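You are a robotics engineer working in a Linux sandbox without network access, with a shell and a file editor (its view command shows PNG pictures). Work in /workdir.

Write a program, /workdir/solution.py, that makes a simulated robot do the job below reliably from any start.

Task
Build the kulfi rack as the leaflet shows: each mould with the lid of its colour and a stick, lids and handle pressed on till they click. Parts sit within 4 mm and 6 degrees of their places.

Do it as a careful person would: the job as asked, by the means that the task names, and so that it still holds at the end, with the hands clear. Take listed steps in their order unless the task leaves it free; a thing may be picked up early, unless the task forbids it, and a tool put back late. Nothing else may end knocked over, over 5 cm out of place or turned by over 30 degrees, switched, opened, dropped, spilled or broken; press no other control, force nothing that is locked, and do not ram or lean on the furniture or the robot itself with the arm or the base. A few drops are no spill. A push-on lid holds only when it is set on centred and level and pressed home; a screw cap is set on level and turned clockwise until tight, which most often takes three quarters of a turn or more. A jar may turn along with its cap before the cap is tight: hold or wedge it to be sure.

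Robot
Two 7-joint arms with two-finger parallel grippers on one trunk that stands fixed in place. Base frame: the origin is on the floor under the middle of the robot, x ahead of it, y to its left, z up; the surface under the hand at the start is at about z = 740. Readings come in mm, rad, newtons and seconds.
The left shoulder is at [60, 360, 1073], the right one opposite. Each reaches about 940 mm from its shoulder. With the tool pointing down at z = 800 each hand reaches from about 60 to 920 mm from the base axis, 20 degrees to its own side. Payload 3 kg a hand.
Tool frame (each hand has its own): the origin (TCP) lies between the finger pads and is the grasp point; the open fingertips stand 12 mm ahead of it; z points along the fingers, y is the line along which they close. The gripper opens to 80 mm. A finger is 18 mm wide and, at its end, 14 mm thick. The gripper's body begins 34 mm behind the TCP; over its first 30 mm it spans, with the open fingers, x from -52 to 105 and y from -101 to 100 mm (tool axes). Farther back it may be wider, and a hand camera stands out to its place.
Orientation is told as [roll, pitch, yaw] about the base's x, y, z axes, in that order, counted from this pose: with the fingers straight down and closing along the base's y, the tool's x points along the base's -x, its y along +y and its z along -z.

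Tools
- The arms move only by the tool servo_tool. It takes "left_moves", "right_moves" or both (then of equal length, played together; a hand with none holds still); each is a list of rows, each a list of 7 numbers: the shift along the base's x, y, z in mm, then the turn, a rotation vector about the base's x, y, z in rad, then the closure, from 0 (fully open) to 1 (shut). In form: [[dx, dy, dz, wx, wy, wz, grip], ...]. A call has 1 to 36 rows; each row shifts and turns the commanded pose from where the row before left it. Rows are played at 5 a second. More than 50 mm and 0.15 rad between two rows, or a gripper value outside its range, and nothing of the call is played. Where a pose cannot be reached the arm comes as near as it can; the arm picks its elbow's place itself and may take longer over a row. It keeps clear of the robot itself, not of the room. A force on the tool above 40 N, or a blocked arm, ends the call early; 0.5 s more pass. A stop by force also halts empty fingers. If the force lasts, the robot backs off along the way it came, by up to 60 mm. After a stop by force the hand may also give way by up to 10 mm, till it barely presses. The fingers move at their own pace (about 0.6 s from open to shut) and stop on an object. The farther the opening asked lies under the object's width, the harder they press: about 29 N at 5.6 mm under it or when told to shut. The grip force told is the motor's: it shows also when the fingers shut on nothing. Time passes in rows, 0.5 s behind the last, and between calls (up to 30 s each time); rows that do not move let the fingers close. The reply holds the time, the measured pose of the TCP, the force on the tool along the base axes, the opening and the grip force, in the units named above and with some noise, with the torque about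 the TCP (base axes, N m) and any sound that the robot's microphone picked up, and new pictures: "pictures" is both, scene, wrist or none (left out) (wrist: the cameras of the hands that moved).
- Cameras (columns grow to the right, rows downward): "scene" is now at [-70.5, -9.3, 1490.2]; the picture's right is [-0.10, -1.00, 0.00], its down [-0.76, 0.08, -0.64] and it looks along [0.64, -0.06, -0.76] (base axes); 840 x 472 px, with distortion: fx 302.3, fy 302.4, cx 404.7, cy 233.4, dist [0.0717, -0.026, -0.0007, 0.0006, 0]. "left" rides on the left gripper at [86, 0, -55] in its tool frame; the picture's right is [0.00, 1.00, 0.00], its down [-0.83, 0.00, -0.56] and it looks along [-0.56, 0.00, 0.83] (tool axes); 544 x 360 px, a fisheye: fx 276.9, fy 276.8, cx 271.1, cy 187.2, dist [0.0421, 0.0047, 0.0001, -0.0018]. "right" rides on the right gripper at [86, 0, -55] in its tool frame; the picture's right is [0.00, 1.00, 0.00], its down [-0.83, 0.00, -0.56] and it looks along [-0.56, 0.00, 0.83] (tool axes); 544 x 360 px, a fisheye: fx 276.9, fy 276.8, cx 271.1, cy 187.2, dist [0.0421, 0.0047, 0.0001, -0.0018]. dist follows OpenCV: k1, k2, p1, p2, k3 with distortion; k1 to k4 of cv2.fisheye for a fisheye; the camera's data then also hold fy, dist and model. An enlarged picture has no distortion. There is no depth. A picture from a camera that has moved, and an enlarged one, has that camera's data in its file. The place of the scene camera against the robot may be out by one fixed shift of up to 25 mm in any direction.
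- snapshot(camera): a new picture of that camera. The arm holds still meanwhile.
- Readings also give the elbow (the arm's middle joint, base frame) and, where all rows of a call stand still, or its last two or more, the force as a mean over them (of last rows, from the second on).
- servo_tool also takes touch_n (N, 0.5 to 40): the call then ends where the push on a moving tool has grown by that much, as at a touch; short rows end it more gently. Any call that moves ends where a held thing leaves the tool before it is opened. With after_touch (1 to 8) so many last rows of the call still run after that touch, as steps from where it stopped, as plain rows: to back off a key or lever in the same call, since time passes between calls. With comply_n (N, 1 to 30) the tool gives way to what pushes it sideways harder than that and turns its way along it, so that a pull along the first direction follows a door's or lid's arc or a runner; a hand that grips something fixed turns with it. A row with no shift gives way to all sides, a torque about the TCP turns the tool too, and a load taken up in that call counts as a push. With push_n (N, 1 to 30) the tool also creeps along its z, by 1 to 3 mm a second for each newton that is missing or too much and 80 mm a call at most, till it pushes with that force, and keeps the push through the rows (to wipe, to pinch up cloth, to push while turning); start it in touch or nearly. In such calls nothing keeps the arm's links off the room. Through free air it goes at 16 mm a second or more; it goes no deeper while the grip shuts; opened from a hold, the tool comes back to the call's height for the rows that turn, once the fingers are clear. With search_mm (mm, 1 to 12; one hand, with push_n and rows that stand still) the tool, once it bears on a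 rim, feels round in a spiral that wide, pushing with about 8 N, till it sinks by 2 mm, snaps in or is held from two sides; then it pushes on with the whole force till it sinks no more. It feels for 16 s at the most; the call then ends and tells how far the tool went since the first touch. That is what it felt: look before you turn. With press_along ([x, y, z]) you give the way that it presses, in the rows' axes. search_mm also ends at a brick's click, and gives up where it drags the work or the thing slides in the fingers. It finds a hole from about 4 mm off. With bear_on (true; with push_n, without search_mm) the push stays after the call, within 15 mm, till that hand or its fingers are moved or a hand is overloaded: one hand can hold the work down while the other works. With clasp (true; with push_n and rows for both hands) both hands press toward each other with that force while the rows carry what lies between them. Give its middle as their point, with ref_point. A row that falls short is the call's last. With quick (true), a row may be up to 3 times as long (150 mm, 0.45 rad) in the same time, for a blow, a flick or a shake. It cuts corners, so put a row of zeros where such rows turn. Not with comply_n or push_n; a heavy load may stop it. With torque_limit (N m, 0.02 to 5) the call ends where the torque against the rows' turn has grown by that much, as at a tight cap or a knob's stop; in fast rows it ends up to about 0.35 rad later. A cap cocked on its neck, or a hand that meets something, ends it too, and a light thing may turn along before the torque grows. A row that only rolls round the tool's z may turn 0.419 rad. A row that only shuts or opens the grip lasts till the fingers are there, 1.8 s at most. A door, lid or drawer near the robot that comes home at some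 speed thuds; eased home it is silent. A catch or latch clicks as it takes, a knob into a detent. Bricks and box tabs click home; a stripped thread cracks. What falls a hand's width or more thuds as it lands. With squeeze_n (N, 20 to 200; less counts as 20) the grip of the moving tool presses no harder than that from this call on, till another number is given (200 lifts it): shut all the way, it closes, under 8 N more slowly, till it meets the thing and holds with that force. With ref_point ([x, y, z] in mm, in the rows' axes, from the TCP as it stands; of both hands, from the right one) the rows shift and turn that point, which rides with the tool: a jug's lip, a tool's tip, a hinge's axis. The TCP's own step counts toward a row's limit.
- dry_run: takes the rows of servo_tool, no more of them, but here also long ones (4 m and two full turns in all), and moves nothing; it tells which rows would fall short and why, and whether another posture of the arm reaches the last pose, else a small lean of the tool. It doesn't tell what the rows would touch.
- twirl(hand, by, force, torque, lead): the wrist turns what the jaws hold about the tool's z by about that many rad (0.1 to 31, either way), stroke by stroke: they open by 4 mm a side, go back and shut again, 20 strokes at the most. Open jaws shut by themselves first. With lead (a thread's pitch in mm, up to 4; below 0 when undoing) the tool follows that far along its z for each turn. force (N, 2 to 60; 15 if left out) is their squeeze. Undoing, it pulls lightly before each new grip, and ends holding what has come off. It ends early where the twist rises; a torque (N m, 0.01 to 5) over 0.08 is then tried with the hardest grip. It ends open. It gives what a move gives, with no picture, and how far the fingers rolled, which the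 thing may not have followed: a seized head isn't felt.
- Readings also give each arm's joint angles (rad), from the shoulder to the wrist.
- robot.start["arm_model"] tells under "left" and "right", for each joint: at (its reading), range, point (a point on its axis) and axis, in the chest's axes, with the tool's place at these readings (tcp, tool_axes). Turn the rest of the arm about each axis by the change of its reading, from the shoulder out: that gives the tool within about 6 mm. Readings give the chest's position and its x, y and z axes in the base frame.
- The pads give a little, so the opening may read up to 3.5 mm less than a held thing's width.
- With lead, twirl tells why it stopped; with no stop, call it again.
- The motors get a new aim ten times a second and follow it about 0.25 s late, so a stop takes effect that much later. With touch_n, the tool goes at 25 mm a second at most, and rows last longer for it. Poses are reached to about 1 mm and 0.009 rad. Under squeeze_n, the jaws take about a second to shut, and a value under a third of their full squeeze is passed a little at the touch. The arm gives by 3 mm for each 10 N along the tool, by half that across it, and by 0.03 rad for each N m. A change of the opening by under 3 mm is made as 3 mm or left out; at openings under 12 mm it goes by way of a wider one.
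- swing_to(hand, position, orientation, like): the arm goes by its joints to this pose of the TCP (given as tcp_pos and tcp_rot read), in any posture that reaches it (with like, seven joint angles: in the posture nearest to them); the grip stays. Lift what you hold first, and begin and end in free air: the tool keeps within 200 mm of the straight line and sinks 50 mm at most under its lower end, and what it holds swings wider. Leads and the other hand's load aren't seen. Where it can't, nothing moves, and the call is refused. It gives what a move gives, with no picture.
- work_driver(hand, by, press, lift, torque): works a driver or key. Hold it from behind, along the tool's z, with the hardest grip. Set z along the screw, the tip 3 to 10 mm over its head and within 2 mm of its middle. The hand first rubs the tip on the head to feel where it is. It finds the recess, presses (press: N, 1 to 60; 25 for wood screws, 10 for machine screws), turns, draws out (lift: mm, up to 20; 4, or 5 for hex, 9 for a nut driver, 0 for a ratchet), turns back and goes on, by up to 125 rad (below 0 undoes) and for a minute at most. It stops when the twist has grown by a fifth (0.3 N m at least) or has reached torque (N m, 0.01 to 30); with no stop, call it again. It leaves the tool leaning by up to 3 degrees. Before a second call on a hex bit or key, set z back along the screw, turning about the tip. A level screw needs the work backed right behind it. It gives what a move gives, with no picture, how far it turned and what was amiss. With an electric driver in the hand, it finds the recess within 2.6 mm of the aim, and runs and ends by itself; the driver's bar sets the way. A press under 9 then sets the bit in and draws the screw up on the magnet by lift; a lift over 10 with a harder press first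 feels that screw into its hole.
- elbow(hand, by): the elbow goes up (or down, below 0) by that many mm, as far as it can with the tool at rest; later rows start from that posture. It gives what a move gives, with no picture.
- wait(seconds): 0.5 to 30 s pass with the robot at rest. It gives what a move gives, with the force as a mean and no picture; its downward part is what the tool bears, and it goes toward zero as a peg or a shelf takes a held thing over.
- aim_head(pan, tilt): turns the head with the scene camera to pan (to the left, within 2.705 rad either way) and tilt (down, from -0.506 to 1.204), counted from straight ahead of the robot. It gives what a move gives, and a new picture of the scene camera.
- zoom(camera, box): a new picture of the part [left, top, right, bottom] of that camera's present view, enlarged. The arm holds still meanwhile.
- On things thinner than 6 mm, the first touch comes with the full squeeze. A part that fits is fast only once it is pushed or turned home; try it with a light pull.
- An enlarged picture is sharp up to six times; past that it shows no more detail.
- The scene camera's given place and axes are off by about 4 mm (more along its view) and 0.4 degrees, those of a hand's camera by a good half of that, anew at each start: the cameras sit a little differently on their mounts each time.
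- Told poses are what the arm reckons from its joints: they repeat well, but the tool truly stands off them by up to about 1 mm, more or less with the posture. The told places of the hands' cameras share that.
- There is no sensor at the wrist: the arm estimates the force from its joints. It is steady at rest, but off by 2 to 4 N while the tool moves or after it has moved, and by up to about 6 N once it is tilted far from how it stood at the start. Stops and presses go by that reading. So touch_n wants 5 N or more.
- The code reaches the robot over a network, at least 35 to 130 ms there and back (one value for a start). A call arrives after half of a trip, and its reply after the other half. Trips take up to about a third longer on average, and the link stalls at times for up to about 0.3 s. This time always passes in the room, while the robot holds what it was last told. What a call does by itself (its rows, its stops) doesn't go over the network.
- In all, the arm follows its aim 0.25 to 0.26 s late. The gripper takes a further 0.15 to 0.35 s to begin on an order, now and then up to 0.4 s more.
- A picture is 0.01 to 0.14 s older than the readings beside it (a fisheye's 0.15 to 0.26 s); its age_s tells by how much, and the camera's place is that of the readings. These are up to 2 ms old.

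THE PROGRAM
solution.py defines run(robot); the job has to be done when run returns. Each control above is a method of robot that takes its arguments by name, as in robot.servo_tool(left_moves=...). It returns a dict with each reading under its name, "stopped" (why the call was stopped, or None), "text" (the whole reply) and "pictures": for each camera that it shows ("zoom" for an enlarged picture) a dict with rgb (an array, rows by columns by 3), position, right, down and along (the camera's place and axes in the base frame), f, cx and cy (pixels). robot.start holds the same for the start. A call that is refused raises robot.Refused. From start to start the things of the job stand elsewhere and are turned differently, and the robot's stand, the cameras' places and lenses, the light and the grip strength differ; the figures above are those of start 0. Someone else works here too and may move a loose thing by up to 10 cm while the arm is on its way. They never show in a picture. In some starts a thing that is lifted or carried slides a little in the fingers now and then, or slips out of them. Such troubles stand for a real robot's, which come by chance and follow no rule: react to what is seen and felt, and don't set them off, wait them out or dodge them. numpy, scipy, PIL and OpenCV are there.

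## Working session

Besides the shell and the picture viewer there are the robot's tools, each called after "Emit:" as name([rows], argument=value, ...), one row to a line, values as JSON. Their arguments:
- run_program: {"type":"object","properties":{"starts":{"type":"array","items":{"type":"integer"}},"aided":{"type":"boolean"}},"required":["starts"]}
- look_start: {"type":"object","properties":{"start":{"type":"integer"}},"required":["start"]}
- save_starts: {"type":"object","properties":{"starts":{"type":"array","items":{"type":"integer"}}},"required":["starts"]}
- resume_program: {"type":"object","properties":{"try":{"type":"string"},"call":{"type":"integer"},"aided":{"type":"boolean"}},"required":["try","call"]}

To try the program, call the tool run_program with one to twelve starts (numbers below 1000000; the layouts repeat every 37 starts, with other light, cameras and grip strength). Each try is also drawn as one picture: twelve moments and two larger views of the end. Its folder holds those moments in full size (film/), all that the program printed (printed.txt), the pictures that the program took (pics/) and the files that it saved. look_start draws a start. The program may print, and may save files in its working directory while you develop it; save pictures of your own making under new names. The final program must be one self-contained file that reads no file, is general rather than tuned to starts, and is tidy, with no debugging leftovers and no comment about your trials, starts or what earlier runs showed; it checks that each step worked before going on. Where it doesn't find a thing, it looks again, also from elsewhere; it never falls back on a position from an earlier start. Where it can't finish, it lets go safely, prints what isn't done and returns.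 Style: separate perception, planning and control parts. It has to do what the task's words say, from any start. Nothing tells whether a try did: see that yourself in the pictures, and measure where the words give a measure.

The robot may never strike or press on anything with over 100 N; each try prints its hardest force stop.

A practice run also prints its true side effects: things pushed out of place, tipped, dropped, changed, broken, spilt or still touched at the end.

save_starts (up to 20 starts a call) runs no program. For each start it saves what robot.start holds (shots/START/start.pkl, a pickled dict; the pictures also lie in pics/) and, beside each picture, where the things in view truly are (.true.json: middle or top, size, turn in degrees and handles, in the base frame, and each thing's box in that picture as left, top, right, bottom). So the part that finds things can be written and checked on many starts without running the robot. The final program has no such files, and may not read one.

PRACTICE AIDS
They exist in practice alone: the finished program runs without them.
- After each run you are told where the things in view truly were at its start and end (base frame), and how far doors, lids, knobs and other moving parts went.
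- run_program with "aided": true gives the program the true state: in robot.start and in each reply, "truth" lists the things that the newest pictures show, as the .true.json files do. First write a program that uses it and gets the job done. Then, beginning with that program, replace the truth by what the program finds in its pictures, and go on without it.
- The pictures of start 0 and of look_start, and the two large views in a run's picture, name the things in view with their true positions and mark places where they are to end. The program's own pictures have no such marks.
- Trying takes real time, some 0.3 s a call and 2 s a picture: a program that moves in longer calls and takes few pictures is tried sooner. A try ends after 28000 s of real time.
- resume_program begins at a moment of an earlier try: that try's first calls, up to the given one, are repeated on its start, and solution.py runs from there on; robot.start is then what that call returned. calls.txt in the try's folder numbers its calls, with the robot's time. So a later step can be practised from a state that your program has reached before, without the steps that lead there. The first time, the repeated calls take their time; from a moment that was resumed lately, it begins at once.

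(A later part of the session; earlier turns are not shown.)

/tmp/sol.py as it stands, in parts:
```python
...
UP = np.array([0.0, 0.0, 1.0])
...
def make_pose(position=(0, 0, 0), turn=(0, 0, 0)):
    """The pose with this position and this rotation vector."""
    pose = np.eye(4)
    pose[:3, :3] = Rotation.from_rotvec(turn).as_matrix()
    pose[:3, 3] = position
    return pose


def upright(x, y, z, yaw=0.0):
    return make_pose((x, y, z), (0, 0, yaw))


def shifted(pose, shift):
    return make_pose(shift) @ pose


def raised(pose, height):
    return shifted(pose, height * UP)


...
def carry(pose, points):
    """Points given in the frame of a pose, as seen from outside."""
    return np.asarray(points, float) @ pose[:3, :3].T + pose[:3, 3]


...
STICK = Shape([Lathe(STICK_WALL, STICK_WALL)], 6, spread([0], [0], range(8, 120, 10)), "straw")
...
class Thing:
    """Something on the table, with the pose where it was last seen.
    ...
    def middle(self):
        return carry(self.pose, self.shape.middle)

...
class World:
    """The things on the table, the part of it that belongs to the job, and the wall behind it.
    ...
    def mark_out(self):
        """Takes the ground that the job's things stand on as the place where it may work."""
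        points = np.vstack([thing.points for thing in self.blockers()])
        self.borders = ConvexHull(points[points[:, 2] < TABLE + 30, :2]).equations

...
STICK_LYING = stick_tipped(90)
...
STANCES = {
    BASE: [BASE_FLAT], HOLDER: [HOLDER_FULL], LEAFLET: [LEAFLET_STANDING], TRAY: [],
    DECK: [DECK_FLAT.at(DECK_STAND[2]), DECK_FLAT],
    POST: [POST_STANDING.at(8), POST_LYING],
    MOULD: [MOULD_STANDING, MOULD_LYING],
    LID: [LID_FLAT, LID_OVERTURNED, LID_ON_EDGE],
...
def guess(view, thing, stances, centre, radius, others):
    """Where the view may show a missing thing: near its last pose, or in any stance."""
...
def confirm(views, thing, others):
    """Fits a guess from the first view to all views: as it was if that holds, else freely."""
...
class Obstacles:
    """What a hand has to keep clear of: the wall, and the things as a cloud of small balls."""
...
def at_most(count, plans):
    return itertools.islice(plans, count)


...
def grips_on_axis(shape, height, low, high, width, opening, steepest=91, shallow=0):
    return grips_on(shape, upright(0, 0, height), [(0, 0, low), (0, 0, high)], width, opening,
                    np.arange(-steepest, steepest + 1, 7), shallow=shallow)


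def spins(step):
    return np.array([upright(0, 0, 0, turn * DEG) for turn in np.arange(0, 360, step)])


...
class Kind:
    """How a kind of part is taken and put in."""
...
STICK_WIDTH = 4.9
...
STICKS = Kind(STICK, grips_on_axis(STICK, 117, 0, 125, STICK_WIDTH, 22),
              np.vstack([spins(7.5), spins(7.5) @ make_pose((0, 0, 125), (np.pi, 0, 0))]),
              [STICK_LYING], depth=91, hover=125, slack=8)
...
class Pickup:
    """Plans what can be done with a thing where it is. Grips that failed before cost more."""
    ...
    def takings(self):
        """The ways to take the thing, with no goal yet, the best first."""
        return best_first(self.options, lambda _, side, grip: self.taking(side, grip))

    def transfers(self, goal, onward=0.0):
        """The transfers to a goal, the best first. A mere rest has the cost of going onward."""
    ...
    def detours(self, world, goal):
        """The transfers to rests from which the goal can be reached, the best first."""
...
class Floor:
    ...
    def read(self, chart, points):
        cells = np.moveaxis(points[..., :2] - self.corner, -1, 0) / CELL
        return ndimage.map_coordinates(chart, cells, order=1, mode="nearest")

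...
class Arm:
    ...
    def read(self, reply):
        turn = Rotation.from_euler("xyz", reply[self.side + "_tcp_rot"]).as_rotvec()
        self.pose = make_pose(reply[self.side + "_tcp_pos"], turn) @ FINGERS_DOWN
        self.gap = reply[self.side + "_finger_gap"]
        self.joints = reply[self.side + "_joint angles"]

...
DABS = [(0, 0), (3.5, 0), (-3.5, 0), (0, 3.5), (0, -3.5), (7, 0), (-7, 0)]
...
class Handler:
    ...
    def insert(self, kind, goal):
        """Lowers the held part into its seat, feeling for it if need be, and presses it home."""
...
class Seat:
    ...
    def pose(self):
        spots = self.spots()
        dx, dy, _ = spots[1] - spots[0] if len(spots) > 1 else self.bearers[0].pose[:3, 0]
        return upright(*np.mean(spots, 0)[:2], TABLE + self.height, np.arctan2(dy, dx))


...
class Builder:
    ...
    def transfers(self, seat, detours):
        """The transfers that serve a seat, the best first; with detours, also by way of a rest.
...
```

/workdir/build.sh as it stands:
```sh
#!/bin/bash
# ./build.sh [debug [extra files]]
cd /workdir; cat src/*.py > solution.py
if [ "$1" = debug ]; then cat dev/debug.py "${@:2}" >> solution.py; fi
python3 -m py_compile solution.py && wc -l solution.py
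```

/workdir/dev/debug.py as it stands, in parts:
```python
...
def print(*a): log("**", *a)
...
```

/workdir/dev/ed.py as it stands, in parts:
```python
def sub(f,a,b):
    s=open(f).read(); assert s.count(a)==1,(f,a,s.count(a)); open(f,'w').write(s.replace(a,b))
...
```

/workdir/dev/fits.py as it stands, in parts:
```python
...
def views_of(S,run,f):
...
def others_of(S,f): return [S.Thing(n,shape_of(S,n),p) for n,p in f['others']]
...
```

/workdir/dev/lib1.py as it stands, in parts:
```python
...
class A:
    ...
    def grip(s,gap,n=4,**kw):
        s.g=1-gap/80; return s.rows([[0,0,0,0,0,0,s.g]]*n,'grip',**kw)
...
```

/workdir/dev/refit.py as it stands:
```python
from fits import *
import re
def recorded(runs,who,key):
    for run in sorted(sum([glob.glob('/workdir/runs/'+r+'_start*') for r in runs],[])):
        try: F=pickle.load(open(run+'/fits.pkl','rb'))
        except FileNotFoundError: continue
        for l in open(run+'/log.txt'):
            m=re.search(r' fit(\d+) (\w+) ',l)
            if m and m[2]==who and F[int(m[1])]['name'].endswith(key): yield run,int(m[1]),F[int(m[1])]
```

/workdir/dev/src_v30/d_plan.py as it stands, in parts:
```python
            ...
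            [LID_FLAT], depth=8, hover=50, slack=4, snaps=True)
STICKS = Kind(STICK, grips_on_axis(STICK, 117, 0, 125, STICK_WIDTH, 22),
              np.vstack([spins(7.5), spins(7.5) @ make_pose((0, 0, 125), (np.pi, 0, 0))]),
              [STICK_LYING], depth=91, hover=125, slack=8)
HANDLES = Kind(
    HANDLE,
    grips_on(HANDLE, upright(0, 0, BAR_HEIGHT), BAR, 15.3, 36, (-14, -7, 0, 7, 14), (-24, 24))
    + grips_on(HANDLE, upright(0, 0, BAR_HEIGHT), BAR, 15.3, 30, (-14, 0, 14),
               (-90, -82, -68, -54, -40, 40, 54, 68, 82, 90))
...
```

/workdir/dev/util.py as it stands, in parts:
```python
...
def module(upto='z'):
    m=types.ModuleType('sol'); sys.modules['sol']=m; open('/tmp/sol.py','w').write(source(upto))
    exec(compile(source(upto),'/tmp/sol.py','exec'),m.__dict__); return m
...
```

```bash
cd /workdir; cat src/g_handle.py src/h_job.py
```

```text
# ======================================================================================
# Handling parts
# ======================================================================================

# Where a stick is tried, off the middle of its hole: along the pads and across them.
DABS = [(0, 0), (3.5, 0), (-3.5, 0), (0, 3.5), (0, -3.5), (7, 0), (-7, 0)]


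@contextlib.contextmanager
def trying(name):
    """Tells of a setback and goes on, unless the held part is gone."""
    try:
        yield
    except Slip:
        raise
    except Setback as why:
        print(f"{name}: {why}")


class Handler:
    """Takes parts, carries them and sets them down, and checks each move by sight and by touch."""

    def __init__(self, crew, observer):
        self.crew, self.observer, self.world = crew, observer, crew.world

    # ------------------------------------------------------------ taking

    def pick(self, plan):
        """Measures a thing from close by, takes it as planned and lifts it clear."""
        arm, thing, grip = self.crew.take(plan.side), plan.thing, plan.grip
        arm.opening = max(grip.opening, 50)
        self.crew.travel(way_in(thing, plan.pick)[1])
        self.observer.sight(thing, 8 if thing.carrier else 13)
        spun = replace(KINDS[thing.shape], spins=plan.pick.spin[None])
        reach = next(plan_picks(arm.side, spun, grip, thing.pose, self.crew.obstacles(thing)), None)
        if reach is None:
            raise Setback(f"the fingers have no room at the {thing.name}")
        try:
            self.reach_in(thing, grip, reach)
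            arm.grasp(thing, grip, reach.spin)
        except Setback:
            thing.miss()
            raise
        way = reach.way if reach.way[2] > 0.9 else UP
        arm.way_out = way, shifted(reach.tool, (48 if way is UP else SWEEP) * way)
        arm.withdraw()

    def reach_in(self, thing, grip, reach):
        """Brings the open fingers round a thing; round a thin one, they feel for the table."""
        arm, entry = self.crew.arm, way_in(thing, reach)[0]
        arm.opening = grip.opening
        arm.go_to(entry)
        arm.way_out = reach.way, entry
        if arm.close_in(reach.tool, touch=10, step=5, way=reach.way):
            arm.move(shifted(arm.pose, 0.7 * reach.way), step=5)
        elif plane_gaps(reach.tool, grip.opening)[0] < 1:
            arm.feel_for_table(reach.tool)
        else:
            arm.go_to(reach.tool, within=0.8)
        if (arm.ahead_of(reach.tool, reach.way) > 3
                and grip.bite(np.linalg.inv(thing.pose @ reach.spin) @ arm.pose) < 1):
            raise Setback(f"the fingers met something on the way to the {thing.name}")

    def hand_over(self):
        """Passes a lid that is held from its underside to the other hand."""
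        giver, taker, lid = self.crew.arm, self.crew.other, self.crew.arm.part
        self.crew.rise()
        self.observer.look_at_hold()
        for give, take, grip in at_most(30, plan_handovers(giver.side, taker.side, giver.hold)):
            entry = take @ make_pose((0, 0, -SWEEP))
            if self.crew.can_travel(give) and taker.reaches([entry, take]):
                break
        else:
            raise Setback("the hands can't meet")
        self.crew.travel(give)
        giver.go_to(give)
        rest, lid.pose = upright(*lid.pose[:2, 3], TABLE), giver.carried.pose
        try:
            taker.opening = grip.opening
            taker.go_to(entry)
            taker.way_out = -take[:3, 2], entry
            taker.close_in(take, touch=10, step=5, way=-take[:3, 2])
            taker.go_to(take)
            taker.grasp(lid, grip, np.eye(4))
            giver.let_go(rest)
            giver.way_out, taker.way_out = (-give[:3, 2], give @ make_pose((0, 0, -SWEEP))), None
        finally:
            lid.pose, self.crew.arm = rest, giver if taker.part else taker
            self.crew.take(self.crew.other.side)

    # ------------------------------------------------------------ raking

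    def rake(self, thing):
        """Gives a thing a push with the held stick and looks where it went; tells if it could."""
        arm = self.crew.arm
        for stroke, *_ in at_most(6, Raking(self.world, thing, arm.part, arm.side,
                                            arm.hold).series()):
            start = stroke.tool(arm.hold)
            if self.crew.can_travel(raised(start, RAKE_HOVER), start, shifted(start, stroke.shift)):
                break
        else:
            return False
        self.crew.travel(raised(start, RAKE_HOVER))
        self.observer.look_at_hold()
        start = stroke.tool(arm.hold)
        arm.go_to(raised(start, RAKE_HOVER))
        arm.way_out = UP, arm.aim
        try:
            arm.close_in(raised(start, 4), touch=7, step=5)
            arm.feel_for_table(start)
            if arm.ahead_of(start) > 6:
                raise Setback(f"the stick met something on the way to the {thing.name}")
            arm.close_in(shifted(arm.aim, stroke.shift), touch=7, step=3, way=-stroke.way)
            thing.pose = stroke.after.pose
            arm.move(shifted(arm.aim, -4 * stroke.way), step=5)
        finally:
            thing.miss()
        self.observer.find_missing()
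        return True

    # ------------------------------------------------------------ setting down

    def placing(self, goal, hover, spin=None):
        """A reach that brings the held part to a goal, with this spin or the best."""
        arm, kind = self.crew.arm, KINDS[self.crew.arm.part.shape]
        spun = kind if spin is None else replace(kind, spins=spin[None])
        for reach in at_most(8, plan_placings(arm.side, spun, arm.grip, arm.hold, arm.aim, goal,
                                              self.crew.obstacles())):
            if spin is not None or self.crew.can_travel(raised(reach.tool, hover), reach.tool):
                return reach
        raise Setback(f"the {arm.part.name} can't be set there as it is held")

    def put_in(self, seat):
        """Sets the held part in its seat, lets go and checks that it stays there."""
        arm, thing = self.crew.arm, self.crew.arm.part
        for _ in range(3):
            with trying(seat.name):
                arm.withdraw()
                self.observer.find_missing()
                reach = self.hover_over(seat)
                self.insert(seat.kind, reach.tool)
                break
        else:
            raise Setback(f"the {thing.name} is not in")
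        self.release(reach, seat.pose())
        if thing.lost or not thing.is_at(seat.pose()):
            raise Setback(f"the {thing.name} did not stay in its seat")
        seat.part, thing.carrier = thing, seat.bearers[0].carrier or seat.bearers[0]

    def hover_over(self, seat):
        """Holds the part over its seat and measures both; gives the reach that joins them."""
        if not seat.ready:
            raise Setback("what is to bear it is out of place")
        reach = self.placing(seat.pose(), seat.kind.hover)
        self.crew.travel(raised(reach.tool, seat.kind.hover))
        if seat.kind is HANDLES:
            self.observer.look_at_hold()
            self.observer.check_rack()
        else:
            self.observer.line_up(seat.bearers, seat.spots())
        return self.placing(seat.pose(), seat.kind.hover, reach.spin)

    def insert(self, kind, goal):
        """Lowers the held part into its seat, feeling for it if need be, and presses it home."""
        arm = self.crew.arm
        arm.go_to(raised(goal, kind.depth + 6), within=0.5)
        arm.way_out, arm.snapped = (UP, raised(goal, kind.hover)), False
        way = self.thread(kind, goal) if kind.shape is STICK else UP
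        if kind.depth < 25 or not arm.close_in(raised(goal, 8), touch=9, step=5, way=way):
            arm.close_in(raised(goal, -4), touch=9, step=2)
        if (arm.ahead_of(goal) > kind.slack and kind.shape is not STICK
                and not (kind.snaps and arm.snapped)):
            arm.feel_for_hole(12)
        if arm.ahead_of(goal) > kind.slack + 0.5 and not (kind.snaps and arm.snapped):
            raise Setback(f"the {arm.part.name} does not go in")
        for force in (20, 27, 33) if kind.snaps else ():
            if not arm.snapped:
                arm.close_in(raised(goal, -4 - 0.35 * force), touch=force, step=1.5)
                arm.move(raised(arm.pose, 0.5), step=5)
        if kind.snaps and not arm.snapped:
            raise Setback(f"the {arm.part.name} does not click")
        arm.move(raised(arm.pose, 0.5), step=5)

    def thread(self, kind, goal):
        """Dabs round a hole till the held stick enters it; gives the way back from the goal.

        A stick would swivel in the fingers if it were dragged along.
        """
        arm, across = self.crew.arm, goal[:3, 1]
        for ahead, aside in DABS:
            over = shifted(raised(goal, kind.depth + 6), ahead * np.cross(across, UP) + aside * across)
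            if ahead or aside:
                arm.move(raised(arm.aim, -arm.ahead_of(over)), step=5)
                arm.go_to(over, within=0.5)
            if not arm.close_in(raised(over, -18), touch=6, step=2):
                return unit(arm.aim[:3, 3] - goal[:3, 3])
        raise Setback("the stick does not find its hole")

    def release(self, reach, pose):
        """Lets the held part go at this pose, draws back and looks where it is."""
        arm, thing = self.crew.arm, self.crew.arm.part
        arm.let_go(pose)
        entry, lookout = way_in(thing, replace(reach, tool=arm.aim))
        arm.way_out = reach.way, entry
        arm.withdraw()
        arm.move(lookout, step=20)
        if not self.observer.sees_in_place(thing):
            thing.miss()
            self.observer.find_missing()

    def put_down(self, pose):
        """Sets the held part down outside the rack."""
        arm, hover = self.crew.arm, KINDS[self.crew.arm.part.shape].hover
        reach = self.placing(pose, hover)
        self.crew.travel(raised(reach.tool, hover))
        self.observer.look_at_hold()
        reach = self.placing(pose, hover, reach.spin)
        arm.go_to(raised(reach.tool, 40))
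        arm.way_out = UP, arm.aim
        if not arm.close_in(raised(reach.tool, 6), touch=9, step=5):
            arm.close_in(raised(reach.tool, -4), touch=7, step=2)
        if arm.ahead_of(reach.tool) > 14:
            raise Setback(f"something is in the way of the {arm.part.name}")
        arm.move(raised(arm.pose, 0.5), step=5)
        self.release(reach, pose)

    def free_hand(self):
        """Draws the working hand back, and puts what it holds where it was or on a free place."""
        arm, thing = self.crew.arm, self.crew.arm.part
        with contextlib.suppress(Setback):
            arm.withdraw()
        if arm.part:
            free = rest_poses(self.world, thing, thing.pose, self.crew.obstacles())
            for pose in [thing.pose, *free[:6]]:
                with contextlib.suppress(Setback):
                    if arm.part:
                        self.put_down(pose)
        if arm.part:
            self.put_back()

    def put_back(self):
        """Lowers the held part where it was taken, by touch alone."""
        arm, thing = self.crew.arm, self.crew.arm.part
        with contextlib.suppress(Setback):
            taken_at = thing.pose @ np.linalg.inv(arm.first_hold)
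            self.crew.travel(raised(taken_at, KINDS[thing.shape].hover))
        if arm.part:
            with contextlib.suppress(Slip):
                arm.close_in(ON_TABLE, touch=8, step=5)
                arm.let_go(arm.carried.pose)
                thing.miss()
        self.crew.rise()


# ======================================================================================
# The job
# ======================================================================================

EASY = 60       # the highest cost of a transfer that is taken without looking for a better way
STROKES = 10    # the most that are made with a rake before it is put back


@dataclass(eq=False)
class Seat:
    """A place for a part, with the things that fit it and the one that was put there.

    It lies on its supports (things or other seats), that far off their middle and at that height.
    """
    name: str
    kind: Kind
    choices: list
    supports: list
    height: float
    offset: tuple = (0, 0)
    part: Thing = None
    patience: int = 10

    @property
    def bearers(self):
        return [it.part if isinstance(it, Seat) else it for it in self.supports]

    @property
    def ready(self):
        """Whether the bearers are known to be in place."""
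        return all(it and not it.lost and (it.carrier or it.shape not in KINDS)
                   for it in self.bearers)

    def spots(self):
        """Where each bearer meets the part."""
        spots = [it.middle + facing_away(it.pose)[:3, :2] @ self.offset for it in self.bearers]
        return [np.r_[spot[:2], TABLE + self.height + self.kind.depth] for spot in spots]

    def pose(self):
        spots = self.spots()
        dx, dy, _ = spots[1] - spots[0] if len(spots) > 1 else self.bearers[0].pose[:3, 0]
        return upright(*np.mean(spots, 0)[:2], TABLE + self.height, np.arctan2(dy, dx))


def leaflet_steps(world):
    """The seats of each step of the leaflet."""
    posts = [Seat(f"{side} post", POSTS, world.all_of(POST), world.all_of(BASE), 10, (x, 0))
             for side, x in zip(SIDES, PIN_PLACES)]
    deck = Seat("deck", DECKS, world.all_of(DECK), posts, 58)
    moulds, lids, sticks = [], [], []
    for colour, x in MOULD_PLACES.items():
        moulds += [Seat(f"{colour} mould", MOULDS, world.all_of(MOULD, colour), [deck], 10, (x, 0))]
        lids += [Seat(f"{colour} lid", LIDS, world.all_of(LID, colour), moulds[-1:], 87.5)]
        sticks += [Seat(f"{colour} stick", STICKS, world.all_of(STICK), lids[-1:], 15)]
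    handle = Seat("handle", HANDLES, world.all_of(HANDLE), [deck], 63)
    return [posts, [deck], moulds, lids, sticks, [handle]]


def holder_seat(stick):
    """The place in the holder where this stick stands."""
    holder = stick.carrier
    offset = (stick.middle - holder.middle) @ facing_away(holder.pose)[:3, :2]
    return Seat("holder", replace(STICKS, depth=35, hover=70), [stick], [holder], 8, offset)


class Builder:
    """Takes the parts to their seats, step by step, and tries again what did not work."""

    def __init__(self, robot):
        self.world = World()
        self.crew = Crew(robot, self.world)
        self.observer = Observer(robot, self.crew)
        self.handler = Handler(self.crew, self.observer)
        self.steps, self.failures = [], Counter()

    @property
    def seats(self):
        return list(itertools.chain(*self.steps))

    def build(self):
        self.observer.survey()
        self.steps = leaflet_steps(self.world)
        while seats := self.due_seats():
            seats = [seat for seat in seats if seat.patience > 0 and seat.ready]
            if not seats:
                raise Setback("the next step can't be done")
            self.attempt(seats)

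    def due_seats(self):
        """The empty seats of the first step that is not done, once all things are looked for."""
        with contextlib.suppress(Setback):
            self.observer.find_missing()
        for seat in self.seats:
            if seat.part and not seat.part.carrier:
                seat.part = None
        empty = [[seat for seat in step if not seat.part] for step in self.steps]
        return next(filter(None, empty), [])

    def attempt(self, seats):
        """Tries to bring one part to one of these seats, or nearer to that."""
        seat, plan = seats[0], None
        try:
            if choice := self.choose(seats):
                seat, plan = choice
                self.transfer(seat, plan)
            else:
                thing, plan = self.choose_rake(seats)
                self.rake_out(thing, plan)
        except Setback as why:
            print(f"{seat.name}: {why}")
            if plan and not isinstance(why, Slip):
                self.failures[plan.thing, plan.side, plan.grip] += 1
            self.handler.free_hand()
        seat.patience -= 1

    def transfer(self, seat, plan):
        if seat.kind is HANDLES and not plan.aside:
            self.observer.measure_ahead(seat.bearers[0], seat.spots()[0])
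        self.handler.pick(plan)
        if plan.place is None:
            self.handler.hand_over()
        if plan.aside:
            self.handler.put_down(plan.goal)
        else:
            self.handler.put_in(seat)

    def rake_out(self, thing, plan):
        """Borrows a stick to draw a thing to where it can be taken."""
        rake = plan.thing
        home = next((seat for seat in self.seats if seat.part is rake), None) or holder_seat(rake)
        self.handler.pick(plan)
        for _ in range(STROKES):
            with trying(thing.name):
                self.observer.find_missing()
                if (thing.lost or not self.handler.rake(thing)
                        or is_free(thing, self.crew.obstacles(thing))):
                    break
        self.handler.put_in(home)

    def finish(self):
        """Takes the hands away and tells what is left to do."""
        with contextlib.suppress(Setback):
            self.handler.free_hand()
            self.crew.park()
        undone = [seat.name for seat in self.seats if not seat.part]
        if undone or not self.steps:
            print("Not done:", ", ".join(undone) or "the whole rack")
        else:
            print("The rack is built.")

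    # ------------------------------------------------------------ choosing

    def spares(self, seat):
        """The things that could go to a seat."""
        seated = [other.part for other in self.seats]
        return [thing for thing in seat.choices if thing not in seated and not thing.lost]

    def pickup(self, thing):
        return Pickup(thing, self.crew.obstacles(thing), self.failures)

    def transfers(self, seat, detours):
        """The transfers that serve a seat, the best first; with detours, also by way of a rest.

        An overturned lid is only taken, since the other hand has to go on with it.
        """
        plans = []
        for pickup in map(self.pickup, self.spares(seat)):
            if seat.kind is LIDS and lean_of(pickup.thing.pose) > 120 * DEG:
                plans += [pickup.takings()]
            else:
                plans += [pickup.transfers(seat.pose())]
                plans += [pickup.detours(self.world, seat.pose())] if detours else []
        return heapq.merge(*plans, key=by_cost)

    def choose(self, seats):
        """The first seat with an easy transfer; failing that, the first with any."""
        for detours, seat in itertools.product((False, True), seats):
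            for plan in at_most(12, self.transfers(seat, detours)):
                if plan.cost > EASY and not detours:
                    break
                if self.can_do(plan):
                    return seat, plan
        return None

    def choose_rake(self, seats):
        """A part that lies where no hand can take it, and how to take a stick that gets it out."""
        sticks = [stick for stick in self.world.all_of(STICK) if stick.carrier and not stick.lost]
        for thing in dict.fromkeys(itertools.chain(*map(self.spares, seats))):
            for side in nearest_first(thing.middle) * can_be_raked(thing):
                plans = heapq.merge(*[self.pickup(it).takings() for it in sticks], key=by_cost)
                plans = at_most(6, (plan for plan in plans if plan.side == side))
                for plan in at_most(1, filter(self.can_do, plans)):
                    if any(Raking(self.world, thing, plan.thing, side, plan.hold).series()):
                        return thing, plan
        self.crew.untwist()
        raise Setback("no part can be brought there")

    def can_do(self, plan):
        """Whether the arm reaches every pose of a transfer."""
        self.crew.take(plan.side)
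        entry, lookout = way_in(plan.thing, plan.pick)
        onward = []
        if plan.place:
            above = raised(plan.place.tool, KINDS[plan.thing.shape].hover)
            load = replace(plan.thing, pose=plan.hold)
            onward = [*self.crew.route(entry, above, load, plan.thing), plan.place.tool]
        reached = self.crew.can_travel(lookout, entry, plan.pick.tool, entry, *onward)
        self.failures[plan.thing, plan.side, plan.grip] += 0.5 * (not reached)
        return reached


def run(robot):
    builder = Builder(robot)
    try:
        builder.build()
    except Setback as why:
        print("Giving up:", why)
    finally:
        builder.finish()
```

```bash
cd /workdir; cat dev/ed.py dev/ev.sh; cat dev/debug.py
```

```text
def sub(f,a,b):
    s=open(f).read(); assert s.count(a)==1,(f,a,s.count(a)); open(f,'w').write(s.replace(a,b))
A,B,C,D,E,F,G,H=['/workdir/src/'+n+'.py' for n in('a_geometry','b_fit','c_find','d_plan','e_control','f_watch','g_handle','h_job')]
#!/bin/bash
# events of a run
for d in /workdir/runs/$1_start${2:-*}; do echo "== ${d##*/} $(tail -1 $d/log.txt)"; grep -E "\*\*|SERIES" $d/log.txt | grep -vE "untwist|locate[d ]|slipped out" | sed 's/  */ /g; s/\*\* //' | cut -c1-${3:-130}; done


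# ---- practice logging (never part of the final program)
import builtins, json, os, pickle, time, traceback
np.set_printoptions(precision=1, suppress=True, linewidth=200)
LOG = open("log.txt", "w"); STATE = {"t": 0, "n": 0, "truth": [], "pic": 0}
def log(*a): builtins.print("%5.0f" % STATE["t"], *a, file=LOG, flush=True)
def print(*a): log("**", *a)
JOINTS = []
class Spy:
    def __init__(s, r): s.r = r; s.start = r.start; s.Refused = r.Refused
    def __getattr__(s, name):
        def call(**k):
            out = getattr(s.r, name)(**k); STATE["n"] += 1; STATE["t"] = out.get("time_s") or STATE["t"]
            if out.get("pictures"):
                T = out.get("truth") or []; STATE["truth"] = T["things"] if isinstance(T, dict) else T
                for p in out["pictures"].values(): p["_truth"] = STATE["truth"]; p["_call"] = STATE["n"]
            extra = [l for l in out["text"].split("\n") if not l.startswith(("left_", "right_", "time_s", "chest", "head pan", "pictures", "truth", "left joints", "right joints"))]
            extra = [l.replace("the force on the tool changed by as much as was asked", "TOUCH").split("; the commanded pose")[0] for l in extra if not l.startswith("stops so far")]
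            if name == "servo_tool":
                h = "left" if "left_moves" in k else "right"; JOINTS.append((STATE["n"], h, out[h + "_tcp_pos"], out[h + "_tcp_rot"], out[h + "_joint angles"], out[h + "_elbow"], out[h + "_wrist_torque"], out[h + "_finger_force"]))
                log("   #%d" % STATE["n"], h[0], len(k[h + "_moves"]), {a: b for a, b in k.items() if "moves" not in a} or "", np.array(out[h + "_tcp_pos"]), np.degrees(out[h + "_tcp_rot"]), "F", np.array(out[h + "_wrist_force"]), "gap", out[h + "_finger_gap"], *extra)
            elif name not in ("zoom", "snapshot") and "every row is in reach" not in out["text"]: log("   #%d" % STATE["n"], name, *extra)
            return out
        return call
FITS = []
_measure = measure
def measure(views, thing, freedom, others=(), tries=3):
    fit = _measure(views, thing, freedom, others, tries)
    new = replace(thing, pose=fit.pose); key = thing.name.split()[-1]
    T = [t for t in views[0].picture.get("_truth", []) if t["name"].endswith(key) and thing.colour in t["name"]]
    mid = carry(fit.pose, (0, 0, {"post": 34, "deck": 2.5, "mould": 42.5, "lid": 9.5, "stick": 62.5, "base": 13}.get(key, 0)))
    t = min(T, key=lambda t: np.linalg.norm(t["centre"] - mid)) if T else None
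    who = traceback.extract_stack()[-2].name
    log(" fit%d" % len(FITS), who, thing.name, "q%.2f" % fit.quality, "d", new.middle - thing.middle, "lean %.1f" % (lean_of(fit.pose) / DEG), "dyaw %.1f" % (wrap(yaw_of(fit.pose) - yaw_of(thing.pose)) / DEG), *(("ERR", mid - t["centre"], "tilt", t["tilt"]) if t else ()))
    FITS.append(dict(name=thing.name, colour=thing.colour, calls=[v.picture["_call"] for v in views], cams=[v.pose for v in views], positions=[np.array(v.picture["position"]) for v in views], fs=[v.picture["f"] for v in views], cxs=[(v.picture["cx"], v.picture["cy"]) for v in views], before=thing.pose, pose=fit.pose, q=fit.quality, freedom=(freedom.frame, freedom.ranges, freedom.sigmas), truth=t,
                     others=[(o.name, o.pose) for o in others], fingers=[[(f.pose, f.gap) for f in v.fingers] for v in views],
                     riders=[(o.name, np.linalg.inv(o.carrier.pose) @ o.pose) for o in STATE["world"].things if o.carrier and o.carrier.name == thing.name and o.lost_at is None]))
    return fit
def wrap_method(cls, name, before=None, after=None):
    old = getattr(cls, name)
    def new(self, *a, **k):
        if before: before(self, *a, **k)
        out = old(self, *a, **k)
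        if after: after(self, out, *a, **k)
        return out
    setattr(cls, name, new)
def tag(p): return "%s%+d%s:%.0f%s" % (p.side[0], round(np.degrees(np.arctan2(p.grip.pose[2, 0], -p.grip.pose[2, 2]))), "/" if p.pick.way[2] < 1 else "", p.cost, " ASIDE %s" % p.goal[:3, 3] if p.aside else "")
wrap_method(Builder, "build", before=lambda s: STATE.update(world=s.world, builder=s))
wrap_method(Builder, "transfer", before=lambda s, seat, p: log("STEP", seat.name, tag(p), p.thing.middle))
wrap_method(Builder, "rake_out", before=lambda s, t, p: log("** STEP RAKE", t.name, t.middle, tag(p)))
wrap_method(Handler, "hand_over", before=lambda s: log("** STEP HANDOVER"))
_series = Raking.series
def series(self):
    for out in _series(self):
        log("SERIES", *["[c%.0f at %s way %s len %d lean %.0f -> %s]" % (k.cost, k.contact, k.way * 10, k.length, lean_of(k.rake) / DEG, k.after.middle) for k in out]); yield out
Raking.series = series
wrap_method(Observer, "locate", before=lambda s, t, e: log("** locate", t.name, t.lost_at), after=lambda s, out, t, e: log("** located", t.name, out, t.middle, "lean %.0f" % (lean_of(t.pose) / DEG)))
wrap_method(Observer, "calibrate", after=lambda s, out, side, deck: log("CAL", side, s.crew.arms[side].correction[:3, 3], Rotation.from_matrix(s.crew.arms[side].correction[:3, :3]).as_rotvec() / DEG, "head", s.head.shift))
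wrap_method(Crew, "untwist", before=lambda s: log("** untwist", s.arm.side, np.degrees(s.arm.joints)))
_run = run
def run(robot):
    t0 = time.time()
    try: _run(Spy(robot))
    except Exception: log("** CRASH", traceback.format_exc()); builtins.print(traceback.format_exc()[-700:])
    pickle.dump(FITS, open("fits.pkl", "wb")); pickle.dump(JOINTS, open("joints.pkl", "wb")); log("real %.0f s" % (time.time() - t0)); LOG.close()
    builtins.print(*[l[:110] for l in open("log.txt").read().splitlines() if "**" in l][-6:], sep="\n")
```

```bash
cd /workdir/dev; cat > /tmp/e1.py <<'EOF'
from ed import *
sub(G, """        arm, across = self.crew.arm, goal[:3, 1]
        for ahead, aside in DABS:
            over = shifted(raised(goal, kind.depth + 6), ahead * np.cross(across, UP) + aside * across)
            if ahead or aside:
""", """        arm, across = self.crew.arm, goal[:3, 1]
        for dab in DABS @ np.array([np.cross(across, UP), across]):
            over = shifted(raised(goal, kind.depth + 6), dab)
            if dab.any():
""")
sub(D, """STICKS = Kind(STICK, grips_on_axis(STICK, 117, 0, 125, STICK_WIDTH, 22),
              np.vstack([spins(7.5), spins(7.5) @ make_pose((0, 0, 125), (np.pi, 0, 0))]),
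              [STICK_LYING], depth=91, hover=125, slack=8)
""", """STICKS = Kind(
    STICK,
    grips_on_axis(STICK, 117, 0, 125, STICK_WIDTH, 22)
    + [replace(grip, cost=25) for grip in grips_on_axis(STICK, 75, 0, 125, STICK_WIDTH, 22)[::2]],
    np.vstack([spins(7.5), spins(7.5) @ make_pose((0, 0, 125), (np.pi, 0, 0))]),
    [STICK_LYING], depth=91, hover=125, slack=8)
""")
EOF
PYTHONPATH=. python3 /tmp/e1.py; cd ..; ./build.sh debug; awk 'length>100' src/*.py; cat dev/t40.py; python3 - <<'EOF'
import sys; sys.path.insert(0,'/workdir')
src=''.join(open('/workdir/src/'+n).read() for n in sorted(__import__('os').listdir('/workdir/src')))
exec(src)
for g in STICKS.grips: print(round(np.degrees(np.arctan2(g.pose[2,0],-g.pose[2,2]))), g.pose[2,3], g.cost, end=' | ')
EOF
```

```text
2816 solution.py
from refit import *
import time
S=module(); run='/workdir/runs/032_start109'
L=sorted([(i,f) for r,i,f in recorded(['032'],'guess','stick') if r==run]+[(i,f) for r,i,f in recorded(['032'],'<listcomp>','stick') if r==run],key=lambda a:a[0])[:3]
V=[views_of(S,run,f)[0] for i,f in L]
for n,(i,f) in enumerate(L):
    v=V[n]; o=others_of(S,f); t=S.Thing('stick',S.STICK,f['before']); t0=time.time()
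    fits=S.guess(v,t,S.STANCES[S.STICK],(559,224,760),190,o)
    d=lambda x:('%.2f'%x.quality,round(S.lean_of(x.pose)/S.DEG),S.replace(t,pose=x.pose).middle.round())
    print(i,'%.1fs'%(time.time()-t0))
    for x in fits[:3]:
        print('  ',d(x),'->',d(S.confirm([v]+[w for w in V if w is not v],S.replace(t,pose=x.pose),o)))
-91 117.0 0.0 | -84 117.0 0.0 | -77 117.0 0.0 | -70 117.0 0.0 | -63 117.0 0.0 | -56 117.0 0.0 | -49 117.0 0.0 | -42 117.0 0.0 | -35 117.0 0.0 | -28 117.0 0.0 | -21 117.0 0.0 | -14 117.0 0.0 | -7 117.0 0.0 | 0 117.0 0.0 | 7 117.0 0.0 | 14 117.0 0.0 | 21 117.0 0.0 | 28 117.0 0.0 | 35 117.0 0.0 | 42 117.0 0.0 | 49 117.0 0.0 | 56 117.0 0.0 | 63 117.0 0.0 | 70 117.0 0.0 | 77 117.0 0.0 | 84 117.0 0.0 | 91 117.0 0.0 | -91 75.0 25 | -77 75.0 25 | -63 75.0 25 | -49 75.0 25 | 42 75.0 25 | 56 75.0 25 | 70 75.0 25 | 84 75.0 25 | 
```

```bash
cd /workdir/dev; cat refit.py | head -60; cat > t41.py <<'EOF'
from refit import *
import time
S=module(); run='/workdir/runs/032_start109'
L=sorted([(i,f) for r,i,f in recorded(['032'],'guess','stick') if r==run]+[(i,f) for r,i,f in recorded(['032'],'<listcomp>','stick') if r==run],key=lambda a:a[0])[:3]
V=[views_of(S,run,f)[0] for i,f in L]
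best=None
for n,(i,f) in enumerate(L):
    v=V[n]; o=others_of(S,f); t=S.Thing('stick',S.STICK,f['before'])
    fits=S.guess(v,t,S.STANCES[S.STICK],(559,224,760),190,o)
    for x in fits[:3]:
        c=S.confirm([v]+[w for w in V if w is not v],S.replace(t,pose=x.pose),o)
        if best is None or c.quality>best.quality: best=c
t.pose=best.pose; print(best.quality, t.middle, S.carry(t.pose,[(0,0,0),(0,0,125)]))
w=S.World(); w.things=list(o)+[t]; w.mark_out()
for x in o: print(x.name, x.middle.round())
p=S.Pickup(t,S.Obstacles(w,t),S.Counter())
tag=lambda p:"%s%+d z%d:%.0f"%(p.side[0],round(np.degrees(np.arctan2(p.grip.pose[2,0],-p.grip.pose[2,2]))),p.grip.pose[2,3],p.cost)
print([tag(x) for x in S.at_most(12,p.takings())])
lid=[x for x in o if 'purple lid' in x.name][0]
goal=S.upright(*lid.middle[:2],755)
print([tag(x) for x in S.at_most(12,p.transfers(goal))])
t0=time.time();print([tag(x) for x in S.at_most(5,p.detours(w,goal))],time.time()-t0)
EOF
python3 t41.py
```

```text
from fits import *
import re
def recorded(runs,who,key):
    for run in sorted(sum([glob.glob('/workdir/runs/'+r+'_start*') for r in runs],[])):
        try: F=pickle.load(open(run+'/fits.pkl','rb'))
        except FileNotFoundError: continue
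        for l in open(run+'/log.txt'):
            m=re.search(r' fit(\d+) (\w+) ',l)
            if m and m[2]==who and F[int(m[1])]['name'].endswith(key): yield run,int(m[1]),F[int(m[1])]
0.6623603429507883 [564.78 193.05 785.62] [[573.87 150.11 741.13]
 [555.69 235.99 830.11]]
tray [381. 336. 754.]
deck [530. 346. 802.]
handle [409. 335. 804.]
base [531. 346. 758.]
leaflet [726. 346. 871.]
holder [564.  74. 765.]
post [499. 464. 784.]
post [563. 227. 784.]
stick [508. 424. 818.]
stick [523. 371. 818.]
stick [537. 319. 818.]
orange mould [508. 423. 793.]
green mould [523. 372. 793.]
pink mould [538. 320. 793.]
purple mould [552. 268. 793.]
orange lid [508. 424. 837.]
green lid [523. 371. 837.]
pink lid [537. 319. 837.]
purple lid [552. 268. 837.]
['l+63 z117:7', 'l+70 z117:8', 'l+56 z117:8', 'l+77 z117:9', 'l+84 z117:9', 'l-42 z117:9', 'l+91 z117:10', 'r-56 z117:10', 'r-49 z117:10', 'l-35 z117:10', 'r-63 z117:11', 'r-70 z117:11']
['l+63 z117:15', 'l+56 z117:15', 'l-35 z117:15', 'l-21 z117:16', 'l-28 z117:17', 'l-42 z117:17', 'l+70 z117:18', 'l+77 z117:21', 'r-42 z117:23', 'l+84 z117:23', 'r-49 z117:25', 'r-35 z117:26']
['l+84 z117:45', 'l+77 z117:46', 'l+91 z117:47', 'l+91 z117:47', 'l+84 z117:48'] 11.985528707504272
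```

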